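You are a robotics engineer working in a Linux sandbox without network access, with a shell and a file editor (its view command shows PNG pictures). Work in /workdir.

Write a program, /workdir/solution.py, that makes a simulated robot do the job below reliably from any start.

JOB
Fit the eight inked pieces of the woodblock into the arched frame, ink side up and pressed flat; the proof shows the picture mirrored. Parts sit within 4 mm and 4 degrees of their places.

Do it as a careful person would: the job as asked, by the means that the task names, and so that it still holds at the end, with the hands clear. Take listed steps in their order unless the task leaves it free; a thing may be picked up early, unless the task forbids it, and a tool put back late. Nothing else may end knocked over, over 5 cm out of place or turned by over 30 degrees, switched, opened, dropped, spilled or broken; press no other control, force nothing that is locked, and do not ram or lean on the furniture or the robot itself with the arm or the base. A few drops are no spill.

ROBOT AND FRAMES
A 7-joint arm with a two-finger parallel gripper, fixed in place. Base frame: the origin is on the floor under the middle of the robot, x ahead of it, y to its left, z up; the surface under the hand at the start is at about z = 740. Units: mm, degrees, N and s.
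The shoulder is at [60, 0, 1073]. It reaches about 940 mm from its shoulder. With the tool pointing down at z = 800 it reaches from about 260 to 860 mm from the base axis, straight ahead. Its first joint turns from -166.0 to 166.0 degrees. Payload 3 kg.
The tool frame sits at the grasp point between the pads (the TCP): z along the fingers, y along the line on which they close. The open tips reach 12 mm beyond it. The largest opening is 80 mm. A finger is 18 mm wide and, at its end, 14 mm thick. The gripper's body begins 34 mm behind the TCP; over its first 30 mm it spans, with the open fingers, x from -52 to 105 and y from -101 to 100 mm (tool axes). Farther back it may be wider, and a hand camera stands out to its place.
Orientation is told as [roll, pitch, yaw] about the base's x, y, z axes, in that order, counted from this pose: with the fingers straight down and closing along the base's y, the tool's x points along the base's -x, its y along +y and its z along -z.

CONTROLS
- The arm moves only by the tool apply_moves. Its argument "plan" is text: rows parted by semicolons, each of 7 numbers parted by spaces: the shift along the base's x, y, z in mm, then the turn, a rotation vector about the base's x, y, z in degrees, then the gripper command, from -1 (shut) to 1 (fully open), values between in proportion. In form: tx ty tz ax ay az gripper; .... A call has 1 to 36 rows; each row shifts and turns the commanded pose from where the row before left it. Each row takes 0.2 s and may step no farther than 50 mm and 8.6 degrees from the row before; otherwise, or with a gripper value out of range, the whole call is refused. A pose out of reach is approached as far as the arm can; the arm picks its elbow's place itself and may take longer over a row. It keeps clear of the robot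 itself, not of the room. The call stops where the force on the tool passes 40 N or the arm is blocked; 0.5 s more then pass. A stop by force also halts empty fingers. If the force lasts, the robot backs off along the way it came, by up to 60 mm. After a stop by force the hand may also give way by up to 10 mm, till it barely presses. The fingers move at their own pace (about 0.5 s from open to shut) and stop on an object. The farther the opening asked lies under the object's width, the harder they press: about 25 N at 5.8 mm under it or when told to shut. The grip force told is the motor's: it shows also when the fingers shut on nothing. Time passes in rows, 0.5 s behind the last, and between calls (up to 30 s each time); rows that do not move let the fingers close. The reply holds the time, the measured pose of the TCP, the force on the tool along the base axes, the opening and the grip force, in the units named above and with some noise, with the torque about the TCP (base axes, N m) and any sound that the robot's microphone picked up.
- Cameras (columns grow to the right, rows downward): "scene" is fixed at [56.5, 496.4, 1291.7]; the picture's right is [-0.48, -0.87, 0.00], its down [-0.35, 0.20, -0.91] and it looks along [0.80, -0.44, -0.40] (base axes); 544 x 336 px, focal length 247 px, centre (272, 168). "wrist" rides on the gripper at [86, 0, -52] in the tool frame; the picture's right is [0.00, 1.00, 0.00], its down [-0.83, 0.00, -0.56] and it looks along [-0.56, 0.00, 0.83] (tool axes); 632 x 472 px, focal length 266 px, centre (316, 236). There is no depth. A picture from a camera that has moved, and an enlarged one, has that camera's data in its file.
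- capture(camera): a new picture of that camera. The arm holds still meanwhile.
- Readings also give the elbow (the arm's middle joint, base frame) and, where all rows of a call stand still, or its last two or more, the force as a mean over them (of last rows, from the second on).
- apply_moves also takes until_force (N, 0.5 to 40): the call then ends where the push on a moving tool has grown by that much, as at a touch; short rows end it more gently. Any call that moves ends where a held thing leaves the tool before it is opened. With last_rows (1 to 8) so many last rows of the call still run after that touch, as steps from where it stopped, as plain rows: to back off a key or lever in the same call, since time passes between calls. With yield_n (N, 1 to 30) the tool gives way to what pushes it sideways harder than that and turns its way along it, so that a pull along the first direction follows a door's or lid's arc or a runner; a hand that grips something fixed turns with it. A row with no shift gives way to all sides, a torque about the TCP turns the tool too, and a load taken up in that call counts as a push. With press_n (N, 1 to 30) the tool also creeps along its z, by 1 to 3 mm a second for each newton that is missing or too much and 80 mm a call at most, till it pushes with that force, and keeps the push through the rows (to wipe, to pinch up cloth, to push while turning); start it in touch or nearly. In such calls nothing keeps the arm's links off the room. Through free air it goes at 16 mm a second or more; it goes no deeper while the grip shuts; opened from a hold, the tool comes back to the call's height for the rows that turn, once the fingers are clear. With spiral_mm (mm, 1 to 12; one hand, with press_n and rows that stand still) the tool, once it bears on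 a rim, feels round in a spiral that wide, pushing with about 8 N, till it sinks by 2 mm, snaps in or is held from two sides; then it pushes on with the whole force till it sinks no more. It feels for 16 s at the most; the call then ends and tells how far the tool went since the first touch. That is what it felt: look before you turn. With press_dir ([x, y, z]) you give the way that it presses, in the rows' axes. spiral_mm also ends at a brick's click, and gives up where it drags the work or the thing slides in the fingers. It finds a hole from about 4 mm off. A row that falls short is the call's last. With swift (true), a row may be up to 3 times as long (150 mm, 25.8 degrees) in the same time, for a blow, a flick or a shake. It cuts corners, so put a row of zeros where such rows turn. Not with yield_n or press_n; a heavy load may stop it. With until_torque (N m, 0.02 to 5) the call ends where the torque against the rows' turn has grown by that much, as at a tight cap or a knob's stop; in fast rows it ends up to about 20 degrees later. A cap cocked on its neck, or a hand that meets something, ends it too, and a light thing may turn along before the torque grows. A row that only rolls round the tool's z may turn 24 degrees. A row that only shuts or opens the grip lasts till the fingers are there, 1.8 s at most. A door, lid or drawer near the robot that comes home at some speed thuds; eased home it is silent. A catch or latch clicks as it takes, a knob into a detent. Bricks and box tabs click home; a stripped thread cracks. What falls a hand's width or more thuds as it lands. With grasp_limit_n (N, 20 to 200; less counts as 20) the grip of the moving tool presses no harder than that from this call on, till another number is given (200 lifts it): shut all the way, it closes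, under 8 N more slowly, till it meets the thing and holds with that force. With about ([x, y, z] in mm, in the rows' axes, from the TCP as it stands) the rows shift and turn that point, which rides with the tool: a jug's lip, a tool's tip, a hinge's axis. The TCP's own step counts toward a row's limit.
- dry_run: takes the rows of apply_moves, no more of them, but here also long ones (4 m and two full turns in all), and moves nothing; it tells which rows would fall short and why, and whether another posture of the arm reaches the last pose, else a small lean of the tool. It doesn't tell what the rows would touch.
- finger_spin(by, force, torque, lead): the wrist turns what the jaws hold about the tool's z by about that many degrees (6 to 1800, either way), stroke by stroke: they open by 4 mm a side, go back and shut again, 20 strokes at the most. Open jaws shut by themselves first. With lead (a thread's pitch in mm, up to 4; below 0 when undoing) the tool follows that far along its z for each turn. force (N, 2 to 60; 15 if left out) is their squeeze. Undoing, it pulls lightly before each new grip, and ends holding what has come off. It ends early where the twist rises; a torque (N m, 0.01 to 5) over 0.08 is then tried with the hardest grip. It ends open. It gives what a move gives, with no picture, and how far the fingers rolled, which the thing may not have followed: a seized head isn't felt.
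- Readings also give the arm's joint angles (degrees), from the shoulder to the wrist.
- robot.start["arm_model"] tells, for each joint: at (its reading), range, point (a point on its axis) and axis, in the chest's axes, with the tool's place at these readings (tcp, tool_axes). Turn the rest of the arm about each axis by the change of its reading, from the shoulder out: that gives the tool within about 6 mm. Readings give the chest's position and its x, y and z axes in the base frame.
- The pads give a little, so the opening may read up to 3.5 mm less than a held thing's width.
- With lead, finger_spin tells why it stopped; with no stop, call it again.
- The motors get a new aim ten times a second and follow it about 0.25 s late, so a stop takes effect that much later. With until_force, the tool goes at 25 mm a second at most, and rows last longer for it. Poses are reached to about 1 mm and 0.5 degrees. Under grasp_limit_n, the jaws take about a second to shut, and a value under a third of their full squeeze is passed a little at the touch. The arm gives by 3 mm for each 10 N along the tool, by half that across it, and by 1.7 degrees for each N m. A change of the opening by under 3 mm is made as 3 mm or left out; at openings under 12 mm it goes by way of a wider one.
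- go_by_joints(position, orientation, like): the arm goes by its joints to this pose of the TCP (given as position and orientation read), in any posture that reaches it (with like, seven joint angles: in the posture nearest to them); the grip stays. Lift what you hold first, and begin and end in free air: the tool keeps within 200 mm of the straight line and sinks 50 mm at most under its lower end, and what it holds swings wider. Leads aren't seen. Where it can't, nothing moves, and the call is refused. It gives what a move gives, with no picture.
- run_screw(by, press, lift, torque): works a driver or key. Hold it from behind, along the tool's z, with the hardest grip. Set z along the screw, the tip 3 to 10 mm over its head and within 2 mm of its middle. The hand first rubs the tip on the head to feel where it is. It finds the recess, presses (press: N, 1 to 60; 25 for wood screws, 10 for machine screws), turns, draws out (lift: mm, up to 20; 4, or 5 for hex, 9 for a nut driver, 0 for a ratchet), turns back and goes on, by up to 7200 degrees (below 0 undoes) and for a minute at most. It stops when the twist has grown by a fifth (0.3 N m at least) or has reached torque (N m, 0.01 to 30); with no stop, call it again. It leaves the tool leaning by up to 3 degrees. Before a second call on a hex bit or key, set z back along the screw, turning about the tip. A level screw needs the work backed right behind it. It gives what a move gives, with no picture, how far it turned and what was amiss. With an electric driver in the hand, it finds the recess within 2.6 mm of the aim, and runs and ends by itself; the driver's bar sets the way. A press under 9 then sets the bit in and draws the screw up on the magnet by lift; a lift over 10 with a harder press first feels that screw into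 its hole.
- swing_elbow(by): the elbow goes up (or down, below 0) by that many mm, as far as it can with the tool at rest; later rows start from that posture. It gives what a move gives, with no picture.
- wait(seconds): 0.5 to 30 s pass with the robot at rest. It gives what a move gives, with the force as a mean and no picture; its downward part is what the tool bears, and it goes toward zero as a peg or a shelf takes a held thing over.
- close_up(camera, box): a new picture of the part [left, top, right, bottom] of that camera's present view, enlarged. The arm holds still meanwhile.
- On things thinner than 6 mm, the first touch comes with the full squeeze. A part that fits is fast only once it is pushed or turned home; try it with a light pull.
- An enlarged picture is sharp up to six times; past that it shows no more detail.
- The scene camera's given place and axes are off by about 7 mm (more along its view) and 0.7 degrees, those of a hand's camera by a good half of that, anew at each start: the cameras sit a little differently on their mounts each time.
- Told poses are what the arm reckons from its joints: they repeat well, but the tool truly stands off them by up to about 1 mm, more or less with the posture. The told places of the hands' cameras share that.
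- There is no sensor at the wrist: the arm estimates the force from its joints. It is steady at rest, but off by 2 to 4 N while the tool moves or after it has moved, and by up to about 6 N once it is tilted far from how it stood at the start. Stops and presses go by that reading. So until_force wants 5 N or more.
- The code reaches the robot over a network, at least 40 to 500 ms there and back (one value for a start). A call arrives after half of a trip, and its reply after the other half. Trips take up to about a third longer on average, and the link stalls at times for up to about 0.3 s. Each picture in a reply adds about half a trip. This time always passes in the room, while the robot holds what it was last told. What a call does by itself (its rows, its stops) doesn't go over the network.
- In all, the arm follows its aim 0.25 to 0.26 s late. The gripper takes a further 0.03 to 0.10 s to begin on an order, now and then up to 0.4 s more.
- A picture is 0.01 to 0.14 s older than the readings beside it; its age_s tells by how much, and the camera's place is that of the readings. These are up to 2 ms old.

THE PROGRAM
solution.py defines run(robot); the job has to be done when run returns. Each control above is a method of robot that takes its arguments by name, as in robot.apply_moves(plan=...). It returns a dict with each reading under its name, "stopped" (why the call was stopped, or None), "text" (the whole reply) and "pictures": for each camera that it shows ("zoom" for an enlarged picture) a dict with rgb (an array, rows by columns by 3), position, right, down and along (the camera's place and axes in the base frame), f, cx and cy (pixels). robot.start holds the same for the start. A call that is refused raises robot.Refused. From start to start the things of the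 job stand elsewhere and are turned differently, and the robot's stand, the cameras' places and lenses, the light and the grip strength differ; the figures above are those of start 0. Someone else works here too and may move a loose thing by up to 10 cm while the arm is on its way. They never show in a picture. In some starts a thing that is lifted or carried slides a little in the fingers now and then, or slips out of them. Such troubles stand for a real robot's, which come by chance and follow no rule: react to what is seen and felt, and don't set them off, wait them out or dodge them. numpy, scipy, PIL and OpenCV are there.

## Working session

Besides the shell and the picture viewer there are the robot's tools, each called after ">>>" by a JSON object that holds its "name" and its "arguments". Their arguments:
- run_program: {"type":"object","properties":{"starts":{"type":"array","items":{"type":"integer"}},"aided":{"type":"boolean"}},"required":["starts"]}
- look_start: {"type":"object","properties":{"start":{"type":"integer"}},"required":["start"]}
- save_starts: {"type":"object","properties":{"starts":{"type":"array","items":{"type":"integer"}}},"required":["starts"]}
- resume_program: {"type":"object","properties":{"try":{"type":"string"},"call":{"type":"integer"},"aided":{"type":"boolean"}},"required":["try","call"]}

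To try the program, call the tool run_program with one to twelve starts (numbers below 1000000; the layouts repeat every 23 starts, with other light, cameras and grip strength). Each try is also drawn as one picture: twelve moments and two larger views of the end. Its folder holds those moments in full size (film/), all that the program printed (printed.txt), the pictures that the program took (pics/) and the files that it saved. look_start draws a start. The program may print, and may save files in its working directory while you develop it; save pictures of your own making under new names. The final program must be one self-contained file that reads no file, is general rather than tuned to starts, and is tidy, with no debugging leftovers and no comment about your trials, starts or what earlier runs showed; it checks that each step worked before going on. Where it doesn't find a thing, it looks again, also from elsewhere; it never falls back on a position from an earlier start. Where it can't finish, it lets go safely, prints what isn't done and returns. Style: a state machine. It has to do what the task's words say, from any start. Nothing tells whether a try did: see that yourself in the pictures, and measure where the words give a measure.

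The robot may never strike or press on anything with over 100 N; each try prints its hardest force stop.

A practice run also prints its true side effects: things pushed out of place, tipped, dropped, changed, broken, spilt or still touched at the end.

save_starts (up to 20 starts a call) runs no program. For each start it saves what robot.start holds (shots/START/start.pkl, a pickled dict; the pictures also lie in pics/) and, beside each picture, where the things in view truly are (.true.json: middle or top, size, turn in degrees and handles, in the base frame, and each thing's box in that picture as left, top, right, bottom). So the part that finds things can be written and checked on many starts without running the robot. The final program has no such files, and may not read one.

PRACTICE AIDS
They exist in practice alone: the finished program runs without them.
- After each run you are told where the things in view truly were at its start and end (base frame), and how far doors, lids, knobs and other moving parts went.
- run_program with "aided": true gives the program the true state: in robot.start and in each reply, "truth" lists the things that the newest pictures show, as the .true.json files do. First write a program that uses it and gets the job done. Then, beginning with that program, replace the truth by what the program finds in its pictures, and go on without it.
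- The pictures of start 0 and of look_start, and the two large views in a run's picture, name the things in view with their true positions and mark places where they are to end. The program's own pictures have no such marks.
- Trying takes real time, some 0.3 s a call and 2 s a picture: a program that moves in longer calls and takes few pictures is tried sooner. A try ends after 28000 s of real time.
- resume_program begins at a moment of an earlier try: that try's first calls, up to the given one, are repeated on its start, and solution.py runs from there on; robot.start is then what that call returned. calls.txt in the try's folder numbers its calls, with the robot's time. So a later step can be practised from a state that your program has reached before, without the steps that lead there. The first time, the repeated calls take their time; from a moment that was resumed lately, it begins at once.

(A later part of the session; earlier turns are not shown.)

>>> {"name": "run_program", "arguments": {"starts": [1000,1001,1002,1003,1004,1005,1006,1007,1008,1009,1010,1011], "aided": false}}

```text
start 1000: the program ran to its end; ended at 669 s after 279 calls; force stops 0; side effects: none; picture: runs/039_start1000/film.png
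truly, at the start (base frame, mm): arched block frame middle [622.0, 96.0, 762.0], turned 175.0 degrees; street piece middle [481.0, 340.0, 751.0], turned 79.0 degrees; gabled house piece middle [601.0, 308.0, 763.0], turned 38.0 degrees; stepped house piece middle [683.0, -303.0, 763.0], turned 114.0 degrees; low house piece middle [841.0, 223.0, 759.0], turned 1.0 degrees; tree piece middle [515.0, -82.0, 762.0], turned -93.0 degrees; sun piece middle [497.0, -266.0, 758.0], turned -56.0 degrees; day sky piece middle [741.0, 300.0, 763.0], turned 82.0 degrees; evening sky piece middle [822.0, 35.0, 763.0], turned -88.0 degrees
truly, at the end (base frame, mm): arched block frame middle [622.0, 96.0, 762.0], turned 175.0 degrees; street piece middle [628.0, 153.0, 772.0], turned 175.0 degrees; gabled house piece middle [700.0, 102.0, 772.0], turned 175.0 degrees; stepped house piece middle [652.0, 105.0, 772.0], turned 174.0 degrees; low house piece middle [604.0, 119.0, 772.0], turned 175.0 degrees; tree piece middle [550.0, 112.0, 772.0], turned 175.0 degrees; sun piece middle [600.0, 73.0, 772.0], turned 175.0 degrees; day sky piece middle [659.0, 54.0, 772.0], turned 175.0 degrees; evening sky piece middle [558.0, 61.0, 772.0], turned 175.0 degrees; inking board middle [675.0, 50.0, 746.0], turned -90.0 degrees; woodcut proof middle [1023.0, 266.0, 860.0], turned -86.0 degrees; yellow t-shirt middle [998.0, -80.0, 762.0], its own corners (two of the hem, then the upper outer ends) [[1049.0, -57.0, 743.0], [994.0, -86.0, 742.0], [966.0, -18.0, 741.0], [1042.0, -195.0, 741.0]], the middle of its top edge [953.0, -115.0, 742.0], 22% lying open
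All eight pieces are seated.

start 1001: the program ran to its end; ended at 516 s after 243 calls; force stops 0; side effects: none; picture: runs/039_start1001/film.png
truly, at the start (base frame, mm): arched block frame middle [568.0, 50.0, 762.0], turned -90.0 degrees; street piece middle [497.0, 305.0, 763.0], turned 88.0 degrees; gabled house piece middle [587.0, 334.0, 763.0], turned -176.0 degrees; stepped house piece middle [580.0, -210.0, 763.0], turned 127.0 degrees; low house piece middle [587.0, 217.0, 763.0], turned -108.0 degrees; tree piece middle [427.0, -45.0, 751.0], turned 95.0 degrees; sun piece middle [489.0, -303.0, 763.0], turned 175.0 degrees; day sky piece middle [727.0, 289.0, 763.0], turned 29.0 degrees; evening sky piece middle [758.0, 7.0, 763.0], turned 38.0 degrees
truly, at the end (base frame, mm): arched block frame middle [568.0, 50.0, 762.0], turned -90.0 degrees; street piece middle [512.0, 50.0, 772.0], turned -90.0 degrees; gabled house piece middle [556.0, 126.0, 772.0], turned -89.0 degrees; stepped house piece middle [558.0, 79.0, 772.0], turned -89.0 degrees; low house piece middle [548.0, 30.0, 772.0], turned -90.0 degrees; tree piece middle [561.0, -24.0, 772.0], turned -90.0 degrees; sun piece middle [594.0, 30.0, 772.0], turned -88.0 degrees; day sky piece middle [607.0, 91.0, 772.0], turned -90.0 degrees; evening sky piece middle [609.0, -10.0, 772.0], turned -90.0 degrees; inking board middle [625.0, 50.0, 746.0], turned -90.0 degrees; yellow t-shirt middle [948.0, -80.0, 762.0], its own corners (two of the hem, then the upper outer ends) [[999.0, -57.0, 743.0], [944.0, -86.0, 742.0], [916.0, -18.0, 741.0], [992.0, -195.0, 741.0]], the middle of its top edge [903.0, -115.0, 742.0], 22% lying open; woodcut proof middle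 [961.0, 256.0, 860.0], turned -91.0 degrees
All eight pieces are seated.

start 1002: the program ran to its end; ended at 517 s after 261 calls; force stops 0; side effects: none; picture: runs/039_start1002/film.png
truly, at the start (base frame, mm): arched block frame middle [568.0, -100.0, 762.0], turned -90.0 degrees; street piece middle [497.0, 155.0, 763.0], turned 88.0 degrees; gabled house piece middle [584.0, 292.0, 760.0], turned 161.0 degrees; stepped house piece middle [773.0, -338.0, 763.0], turned -140.0 degrees; low house piece middle [583.0, 95.0, 763.0], turned -78.0 degrees; tree piece middle [421.0, -120.0, 751.0], turned 8.0 degrees; sun piece middle [507.0, -486.0, 761.0], turned -161.0 degrees; day sky piece middle [691.0, 150.0, 763.0], turned 82.0 degrees; evening sky piece middle [728.0, -73.0, 763.0], turned -37.0 degrees; inking board middle [625.0, -100.0, 746.0], turned -90.0 degrees
truly, at the end (base frame, mm): arched block frame middle [568.0, -100.0, 762.0], turned -90.0 degrees; street piece middle [511.0, -101.0, 772.0], turned -90.0 degrees; gabled house piece middle [556.0, -25.0, 772.0], turned -90.0 degrees; stepped house piece middle [559.0, -71.0, 772.0], turned -90.0 degrees; low house piece middle [548.0, -120.0, 772.0], turned -90.0 degrees; tree piece middle [560.0, -173.0, 772.0], turned -90.0 degrees; sun piece middle [595.0, -120.0, 772.0], turned -90.0 degrees; day sky piece middle [608.0, -60.0, 772.0], turned -90.0 degrees; evening sky piece middle [609.0, -161.0, 772.0], turned -90.0 degrees; inking board middle [625.0, -100.0, 746.0], turned -90.0 degrees; yellow t-shirt middle [948.0, -230.0, 762.0], its own corners (two of the hem, then the upper outer ends) [[999.0, -207.0, 743.0], [944.0, -236.0, 742.0],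 [916.0, -168.0, 741.0], [992.0, -345.0, 741.0]], the middle of its top edge [903.0, -265.0, 742.0], 22% lying open; woodcut proof middle [963.0, 79.0, 860.0], turned -104.0 degrees
All eight pieces are seated.

start 1003: the program ran to its end; ended at 546 s after 279 calls; force stops 0; side effects: none; picture: runs/039_start1003/film.png
truly, at the start (base frame, mm): arched block frame middle [618.0, 0.0, 762.0], turned -90.0 degrees; street piece middle [547.0, 255.0, 763.0], turned 88.0 degrees; gabled house piece middle [627.0, 315.0, 763.0], turned -172.0 degrees; stepped house piece middle [490.0, -288.0, 751.0], turned -177.0 degrees; low house piece middle [633.0, 195.0, 763.0], turned -78.0 degrees; tree piece middle [509.0, -196.0, 761.0], turned -99.0 degrees; sun piece middle [641.0, -375.0, 763.0], turned -69.0 degrees; day sky piece middle [768.0, 241.0, 763.0], turned -125.0 degrees; evening sky piece middle [792.0, -195.0, 763.0], turned 123.0 degrees
truly, at the end (base frame, mm): arched block frame middle [618.0, 0.0, 762.0], turned -90.0 degrees; street piece middle [562.0, -1.0, 772.0], turned -90.0 degrees; gabled house piece middle [606.0, 76.0, 772.0], turned -90.0 degrees; stepped house piece middle [608.0, 30.0, 772.0], turned -90.0 degrees; low house piece middle [598.0, -19.0, 772.0], turned -90.0 degrees; tree piece middle [610.0, -73.0, 772.0], turned -90.0 degrees; sun piece middle [643.0, -20.0, 772.0], turned -90.0 degrees; day sky piece middle [658.0, 40.0, 772.0], turned -90.0 degrees; evening sky piece middle [659.0, -61.0, 772.0], turned -90.0 degrees; inking board middle [675.0, 0.0, 746.0], turned -90.0 degrees; yellow t-shirt middle [998.0, -130.0, 762.0], its own corners (two of the hem, then the upper outer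 ends) [[1049.0, -107.0, 743.0], [994.0, -136.0, 742.0], [966.0, -68.0, 741.0], [1042.0, -245.0, 741.0]], the middle of its top edge [953.0, -165.0, 742.0], 22% lying open; woodcut proof middle [996.0, 240.0, 860.0], turned -76.0 degrees
All eight pieces are seated.

start 1004: the program ran to its end; ended at 606 s after 286 calls; force stops 0; side effects: none; picture: runs/039_start1004/film.png
truly, at the start (base frame, mm): arched block frame middle [622.0, 14.0, 762.0], turned -90.0 degrees; street piece middle [451.0, 276.0, 751.0], turned 57.0 degrees; gabled house piece middle [685.0, 388.0, 763.0], turned 23.0 degrees; stepped house piece middle [753.0, -286.0, 763.0], turned 148.0 degrees; low house piece middle [776.0, 65.0, 763.0], turned -110.0 degrees; tree piece middle [519.0, -173.0, 761.0], turned 180.0 degrees; sun piece middle [629.0, -350.0, 763.0], turned 91.0 degrees; day sky piece middle [763.0, 235.0, 763.0], turned -45.0 degrees; evening sky piece middle [800.0, -134.0, 763.0], turned -57.0 degrees
truly, at the end (base frame, mm): arched block frame middle [623.0, 14.0, 762.0], turned -90.0 degrees; street piece middle [566.0, 13.0, 772.0], turned -89.0 degrees; gabled house piece middle [611.0, 90.0, 772.0], turned -90.0 degrees; stepped house piece middle [612.0, 43.0, 772.0], turned -90.0 degrees; low house piece middle [603.0, -6.0, 772.0], turned -91.0 degrees; tree piece middle [614.0, -59.0, 772.0], turned -90.0 degrees; sun piece middle [649.0, -6.0, 772.0], turned -89.0 degrees; day sky piece middle [661.0, 54.0, 772.0], turned -90.0 degrees; evening sky piece middle [664.0, -46.0, 772.0], turned -89.0 degrees; inking board middle [680.0, 14.0, 746.0], turned -90.0 degrees; woodcut proof middle [1009.0, 191.0, 860.0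], turned -69.0 degrees; yellow t-shirt middle [998.0, -130.0, 762.0], its own corners (two of the hem, then the upper outer ends) [[1049.0, -107.0, 743.0], [994.0, -136.0, 742.0], [966.0, -68.0, 741.0], [1042.0, -245.0, 741.0]], the middle of its top edge [953.0, -165.0, 742.0], 22% lying open
All eight pieces are seated.

start 1005: the program ran to its end; ended at 775 s after 332 calls; force stops 0; side effects: none; picture: runs/039_start1005/film.png
truly, at the start (base frame, mm): arched block frame middle [510.0, 434.0, 762.0], turned -45.0 degrees; street piece middle [205.0, 539.0, 759.0], turned 53.0 degrees; gabled house piece middle [238.0, 684.0, 763.0], turned -49.0 degrees; stepped house piece middle [834.0, 358.0, 763.0], turned -76.0 degrees; low house piece middle [538.0, 642.0, 763.0], turned 129.0 degrees; tree piece middle [501.0, 211.0, 751.0], turned 121.0 degrees; sun piece middle [695.0, 127.0, 763.0], turned -163.0 degrees; day sky piece middle [419.0, 697.0, 763.0], turned 127.0 degrees; evening sky piece middle [664.0, 566.0, 763.0], turned 38.0 degrees; inking board middle [550.0, 475.0, 746.0], turned -45.0 degrees
truly, at the end (base frame, mm): arched block frame middle [510.0, 434.0, 762.0], turned -45.0 degrees; street piece middle [471.0, 394.0, 772.0], turned -45.0 degrees; gabled house piece middle [448.0, 480.0, 772.0], turned -45.0 degrees; stepped house piece middle [482.0, 448.0, 772.0], turned -45.0 degrees; low house piece middle [510.0, 406.0, 772.0], turned -45.0 degrees; tree piece middle [556.0, 377.0, 772.0], turned -44.0 degrees; sun piece middle [543.0, 439.0, 772.0], turned -45.0 degrees; day sky piece middle [509.0, 491.0, 772.0], turned -45.0 degrees; evening sky piece middle [582.0, 422.0, 772.0],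 turned -44.0 degrees; inking board middle [550.0, 475.0, 746.0], turned -45.0 degrees; woodcut proof middle [559.0, 855.0, 860.0], turned -49.0 degrees; yellow t-shirt middle [868.0, 614.0, 762.0], its own corners (two of the hem, then the upper outer ends) [[888.0, 666.0, 743.0], [870.0, 607.0, 742.0], [802.0, 635.0, 741.0], [981.0, 564.0, 741.0]], the middle of its top edge [861.0, 557.0, 742.0], 22% lying open
A move ended early: stopped in row 4: the held thing left the tool; the commanded pose is now the measured one
A move ended early: stopped in row 19: the held thing left the tool; the commanded pose is now the measured one
A move ended early: stopped in row 4: the held thing left the tool; the commanded pose is now the measured one
All eight pieces are seated.

start 1006: the program ran to its end; ended at 671 s after 284 calls; force stops 0; side effects: none; picture: runs/039_start1006/film.png
truly, at the start (base frame, mm): arched block frame middle [627.0, 144.0, 762.0], turned -89.0 degrees; street piece middle [567.0, 477.0, 763.0], turned 87.0 degrees; gabled house piece middle [649.0, 536.0, 759.0], turned -83.0 degrees; stepped house piece middle [607.0, -241.0, 762.0], turned 9.0 degrees; low house piece middle [674.0, 344.0, 763.0], turned 145.0 degrees; tree piece middle [452.0, -51.0, 751.0], turned 48.0 degrees; sun piece middle [746.0, -266.0, 751.0], turned 74.0 degrees; day sky piece middle [792.0, 392.0, 763.0], turned 169.0 degrees; evening sky piece middle [812.0, 175.0, 763.0], turned -113.0 degrees
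truly, at the end (base frame, mm): arched block frame middle [627.0, 144.0, 762.0], turned -89.0 degrees; street piece middle [571.0, 143.0, 772.0], turned -89.0 degrees; gabled house piece middle [614.0, 220.0, 772.0], turned -89.0 degrees; stepped house piece middle [617.0, 173.0, 772.0], turned -89.0 degrees; low house piece middle [608.0, 124.0, 772.0], turned -89.0 degrees; tree piece middle [620.0, 71.0, 772.0], turned -89.0 degrees; sun piece middle [653.0, 125.0, 772.0], turned -89.0 degrees; day sky piece middle [666.0, 185.0, 772.0], turned -89.0 degrees; evening sky piece middle [670.0, 85.0, 772.0], turned -89.0 degrees; inking board middle [684.0, 145.0, 746.0], turned -89.0 degrees; yellow t-shirt middle [998.0, 20.0, 762.0], its own corners (two of the hem, then the upper outer ends) [[1049.0, 43.0, 743.0], [994.0, 14.0, 742.0], [966.0, 82.0, 741.0], [1042.0, -95.0, 741.0]], the middle of its top edge [953.0, -15.0, 742.0], 22% lying open; woodcut proof middle [1002.0, 351.0, 860.0], turned -87.0 degrees
All eight pieces are seated.

start 1007: the program ran to its end; ended at 667 s after 310 calls; force stops 0; side effects: none; picture: runs/039_start1007/film.png
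truly, at the start (base frame, mm): arched block frame middle [618.0, -100.0, 762.0], turned -90.0 degrees; street piece middle [547.0, 155.0, 763.0], turned 88.0 degrees; gabled house piece middle [471.0, 197.0, 751.0], turned -40.0 degrees; stepped house piece middle [791.0, -462.0, 763.0], turned 15.0 degrees; low house piece middle [660.0, 90.0, 763.0], turned -107.0 degrees; tree piece middle [479.0, -335.0, 751.0], turned 9.0 degrees; sun piece middle [698.0, -429.0, 763.0], turned 83.0 degrees; day sky piece middle [782.0, 131.0, 763.0], turned -10.0 degrees; evening sky piece middle [775.0, -19.0, 763.0], turned 48.0 degrees; inking board middle [675.0, -100.0, 746.0], turned -90.0 degrees
truly, at the end (base frame, mm): arched block frame middle [618.0, -100.0, 762.0], turned -90.0 degrees; street piece middle [562.0, -100.0, 772.0], turned -90.0 degrees; gabled house piece middle [607.0, -24.0, 772.0], turned -90.0 degrees; stepped house piece middle [609.0, -71.0, 772.0], turned -90.0 degrees; low house piece middle [599.0, -121.0, 772.0], turned -90.0 degrees; tree piece middle [610.0, -174.0, 772.0], turned -90.0 degrees; sun piece middle [644.0, -121.0, 772.0], turned -90.0 degrees; day sky piece middle [658.0, -60.0, 772.0], turned -90.0 degrees; evening sky piece middle [659.0, -161.0, 772.0], turned -90.0 degrees; inking board middle [675.0, -100.0, 746.0], turned -90.0 degrees; woodcut proof middle [977.0, 65.0, 860.0], turned -88.0 degrees; yellow t-shirt middle [998.0, -230.0, 762.0], its own corners (two of the hem, then the upper outer ends) [[1049.0, -207.0, 743.0], [994.0, -236.0, 742.0], [966.0, -168.0, 741.0], [1042.0, -345.0, 741.0]], the middle of its top edge [953.0, -265.0, 742.0], 22% lying open
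A move ended early: stopped in row 11: the held thing left the tool; the commanded pose is now the measured one
A move ended early: stopped in row 4: the held thing left the tool; the commanded pose is now the measured one
All eight pieces are seated.

start 1008: the program ran to its end; ended at 553 s after 274 calls; force stops 0; side effects: none; picture: runs/039_start1008/film.png
truly, at the start (base frame, mm): arched block frame middle [622.0, -83.0, 762.0], turned -5.0 degrees; street piece middle [538.0, 300.0, 763.0], turned -105.0 degrees; gabled house piece middle [709.0, 326.0, 763.0], turned -7.0 degrees; stepped house piece middle [790.0, -386.0, 763.0], turned 170.0 degrees; low house piece middle [810.0, 64.0, 763.0], turned -160.0 degrees; tree piece middle [465.0, -289.0, 751.0], turned -179.0 degrees; sun piece middle [691.0, -360.0, 763.0], turned 60.0 degrees; day sky piece middle [751.0, 173.0, 763.0], turned -30.0 degrees; evening sky piece middle [829.0, -206.0, 763.0], turned 130.0 degrees; inking board middle [675.0, -50.0, 746.0], turned -90.0 degrees
truly, at the end (base frame, mm): arched block frame middle [622.0, -83.0, 762.0], turned -5.0 degrees; street piece middle [617.0, -139.0, 772.0], turned -5.0 degrees; gabled house piece middle [546.0, -89.0, 772.0], turned -4.0 degrees; stepped house piece middle [593.0, -91.0, 772.0], turned -5.0 degrees; low house piece middle [641.0, -105.0, 772.0], turned -5.0 degrees; tree piece middle [695.0, -98.0, 772.0], turned -5.0 degrees; sun piece middle [645.0, -59.0, 772.0], turned -5.0 degrees; day sky piece middle [586.0, -41.0, 772.0], turned -5.0 degrees; evening sky piece middle [686.0, -48.0, 772.0], turned -5.0 degrees; inking board middle [675.0, -50.0, 746.0], turned -90.0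 degrees; yellow t-shirt middle [998.0, -180.0, 762.0], its own corners (two of the hem, then the upper outer ends) [[1049.0, -157.0, 743.0], [994.0, -186.0, 742.0], [966.0, -118.0, 741.0], [1042.0, -295.0, 741.0]], the middle of its top edge [953.0, -215.0, 742.0], 22% lying open
All eight pieces are seated.

start 1009: the program ran to its end; ended at 694 s after 318 calls; force stops 0; side effects: none; picture: runs/039_start1009/film.png
truly, at the start (base frame, mm): arched block frame middle [568.0, 200.0, 762.0], turned -90.0 degrees; street piece middle [473.0, 531.0, 763.0], turned 66.0 degrees; gabled house piece middle [581.0, 463.0, 763.0], turned 18.0 degrees; stepped house piece middle [591.0, -92.0, 763.0], turned 100.0 degrees; low house piece middle [754.0, 204.0, 763.0], turned -2.0 degrees; tree piece middle [417.0, 283.0, 751.0], turned 35.0 degrees; sun piece middle [437.0, -88.0, 751.0], turned -44.0 degrees; day sky piece middle [713.0, 426.0, 763.0], turned -126.0 degrees; evening sky piece middle [787.0, 106.0, 761.0], turned -43.0 degrees
truly, at the end (base frame, mm): arched block frame middle [568.0, 200.0, 762.0], turned -90.0 degrees; street piece middle [511.0, 201.0, 772.0], turned -90.0 degrees; gabled house piece middle [557.0, 276.0, 772.0], turned -90.0 degrees; stepped house piece middle [558.0, 230.0, 772.0], turned -90.0 degrees; low house piece middle [548.0, 181.0, 772.0], turned -90.0 degrees; tree piece middle [559.0, 128.0, 772.0], turned -90.0 degrees; sun piece middle [593.0, 181.0, 772.0], turned -90.0 degrees; day sky piece middle [607.0, 241.0, 772.0], turned -90.0 degrees; evening sky piece middle [610.0, 140.0, 772.0], turned -90.0 degrees; inking board middle [625.0, 200.0, 746.0], turned -90.0 degrees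; yellow t-shirt middle [948.0, 70.0, 762.0], its own corners (two of the hem, then the upper outer ends) [[999.0, 93.0, 743.0], [944.0, 64.0, 742.0], [916.0, 132.0, 741.0], [992.0, -45.0, 741.0]], the middle of its top edge [903.0, 35.0, 742.0], 22% lying open; woodcut proof middle [941.0, 471.0, 860.0], turned -104.0 degrees
A move ended early: stopped in row 5: the held thing left the tool; the commanded pose is now the measured one
All eight pieces are seated.

start 1010: the program ran to its end; ended at 690 s after 284 calls; force stops 0; side effects: none; picture: runs/039_start1010/film.png
truly, at the start (base frame, mm): arched block frame middle [503.0, 448.0, 762.0], turned -46.0 degrees; street piece middle [215.0, 647.0, 763.0], turned -2.0 degrees; gabled house piece middle [304.0, 768.0, 763.0], turned -31.0 degrees; stepped house piece middle [620.0, 130.0, 757.0], turned -66.0 degrees; low house piece middle [555.0, 619.0, 763.0], turned -74.0 degrees; tree piece middle [457.0, 258.0, 751.0], turned 110.0 degrees; sun piece middle [776.0, 137.0, 751.0], turned 101.0 degrees; day sky piece middle [406.0, 692.0, 763.0], turned -118.0 degrees; evening sky piece middle [709.0, 503.0, 763.0], turned -43.0 degrees
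truly, at the end (base frame, mm): arched block frame middle [504.0, 448.0, 762.0], turned -46.0 degrees; street piece middle [463.0, 409.0, 772.0], turned -46.0 degrees; gabled house piece middle [443.0, 495.0, 772.0], turned -46.0 degrees; stepped house piece middle [476.0, 462.0, 772.0], turned -46.0 degrees; low house piece middle [503.0, 420.0, 772.0], turned -46.0 degrees; tree piece middle [548.0, 389.0, 772.0], turned -47.0 degrees; sun piece middle [536.0, 452.0, 772.0], turned -46.0 degrees; day sky piece middle [504.0, 504.0, 772.0], turned -46.0 degrees; evening sky piece middle [575.0, 433.0, 772.0], turned -46.0 degrees; inking board middle [545.0, 488.0, 746.0], turned -46.0 degrees; woodcut proof middle [641.0, 844.0, 860.0], turned -31.0 degrees; yellow t-shirt middle [868.0, 614.0, 762.0], its own corners (two of the hem, then the upper outer ends) [[888.0, 666.0, 743.0], [870.0, 607.0, 742.0], [802.0, 635.0, 741.0], [981.0, 564.0, 741.0]], the middle of its top edge [861.0, 557.0, 742.0], 22% lying open
All eight pieces are seated.

start 1011: the program ran to its end; ended at 512 s after 255 calls; force stops 0; side effects: none; picture: runs/039_start1011/film.png
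truly, at the start (base frame, mm): arched block frame middle [575.0, 66.0, 762.0], turned -89.0 degrees; street piece middle [477.0, 379.0, 763.0], turned -112.0 degrees; gabled house piece middle [572.0, 414.0, 763.0], turned -180.0 degrees; stepped house piece middle [717.0, -259.0, 763.0], turned -68.0 degrees; low house piece middle [704.0, 147.0, 763.0], turned -8.0 degrees; tree piece middle [407.0, 30.0, 751.0], turned 31.0 degrees; sun piece middle [661.0, -346.0, 751.0], turned 32.0 degrees; day sky piece middle [711.0, 293.0, 763.0], turned -67.0 degrees; evening sky piece middle [608.0, -162.0, 763.0], turned 24.0 degrees; inking board middle [632.0, 67.0, 746.0], turned -89.0 degrees
truly, at the end (base frame, mm): arched block frame middle [575.0, 66.0, 762.0], turned -89.0 degrees; street piece middle [518.0, 65.0, 772.0], turned -89.0 degrees; gabled house piece middle [561.0, 142.0, 772.0], turned -89.0 degrees; stepped house piece middle [564.0, 95.0, 772.0], turned -89.0 degrees; low house piece middle [555.0, 46.0, 772.0], turned -89.0 degrees; tree piece middle [568.0, -7.0, 772.0], turned -89.0 degrees; sun piece middle [601.0, 48.0, 772.0], turned -88.0 degrees; day sky piece middle [613.0, 107.0, 772.0], turned -89.0 degrees; evening sky piece middle [618.0, 7.0, 772.0], turned -89.0 degrees; inking board middle [632.0, 67.0, 746.0], turned -89.0 degrees; yellow t-shirt middle [948.0, -80.0, 762.0], its own corners (two of the hem, then the upper outer ends) [[999.0, -57.0, 743.0], [944.0, -86.0, 742.0], [916.0, -18.0, 741.0], [992.0, -195.0, 741.0]], the middle of its top edge [903.0, -115.0, 742.0], 22% lying open; woodcut proof middle [949.0, 316.0, 860.0], turned -105.0 degrees
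All eight pieces are seated.
```

```bash
cd /workdir; ls runs/039_start1005 | head; cat t66.py; tail -3 runs/039_start1005/calls.txt | cut -c1-200
```

```text
calls.txt
film
film.png
pics
printed.txt
solution.py
from dev import *
from multiprocessing import Pool
def one(run):
    log,V=load(run[5:]); T=V[-1]['truth']; F=truth_pose([t for k,t in T.items() if 'frame' in k][0]); out=[]
    for n,sh in PIECES.items():
        t=T[n+' piece']; c=np.r_[(sh.outline.min(0)+sh.outline.max(0))/2,-11]
        out.append((np.linalg.norm((apply(F@sh.home,c)-t['centre'])[:2]),abs(wrapped(t['yaw']-heading_of(F))),abs(t['centre'][2]-772),t['tilt']))
    last=[l for l in open(run+'/trace.txt') if '] check' in l][-1]
    import re
    own=[abs(float(m.split(',')[-1])) for m in re.findall(r'\[([^\]]*)\]',last.split(' off ')[1])]
    return run,np.array(out),own
with Pool(2) as P: R=P.map(one,sorted(glob.glob('runs/%s_start*'%sys.argv[1])),1)
ok=[r for r in R if r[1][:,0].max()<8]; print(len(ok),'of',len(R),[r[0] for r in R if r[1][:,0].max()>=8])
A=np.array([r[1] for r in ok]); print('max mm',A[...,0].max(0),'\nmax deg',A[...,1].max(0),'\nz',A[...,2].max(0),'tilt',A[...,3].max(0)); print('own worst deg',np.sort(np.concatenate([r[2] for r in ok]))[-8:])
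330 769.9 s capture
331 773.1 s apply_moves
332 774.7 s apply_moves
```

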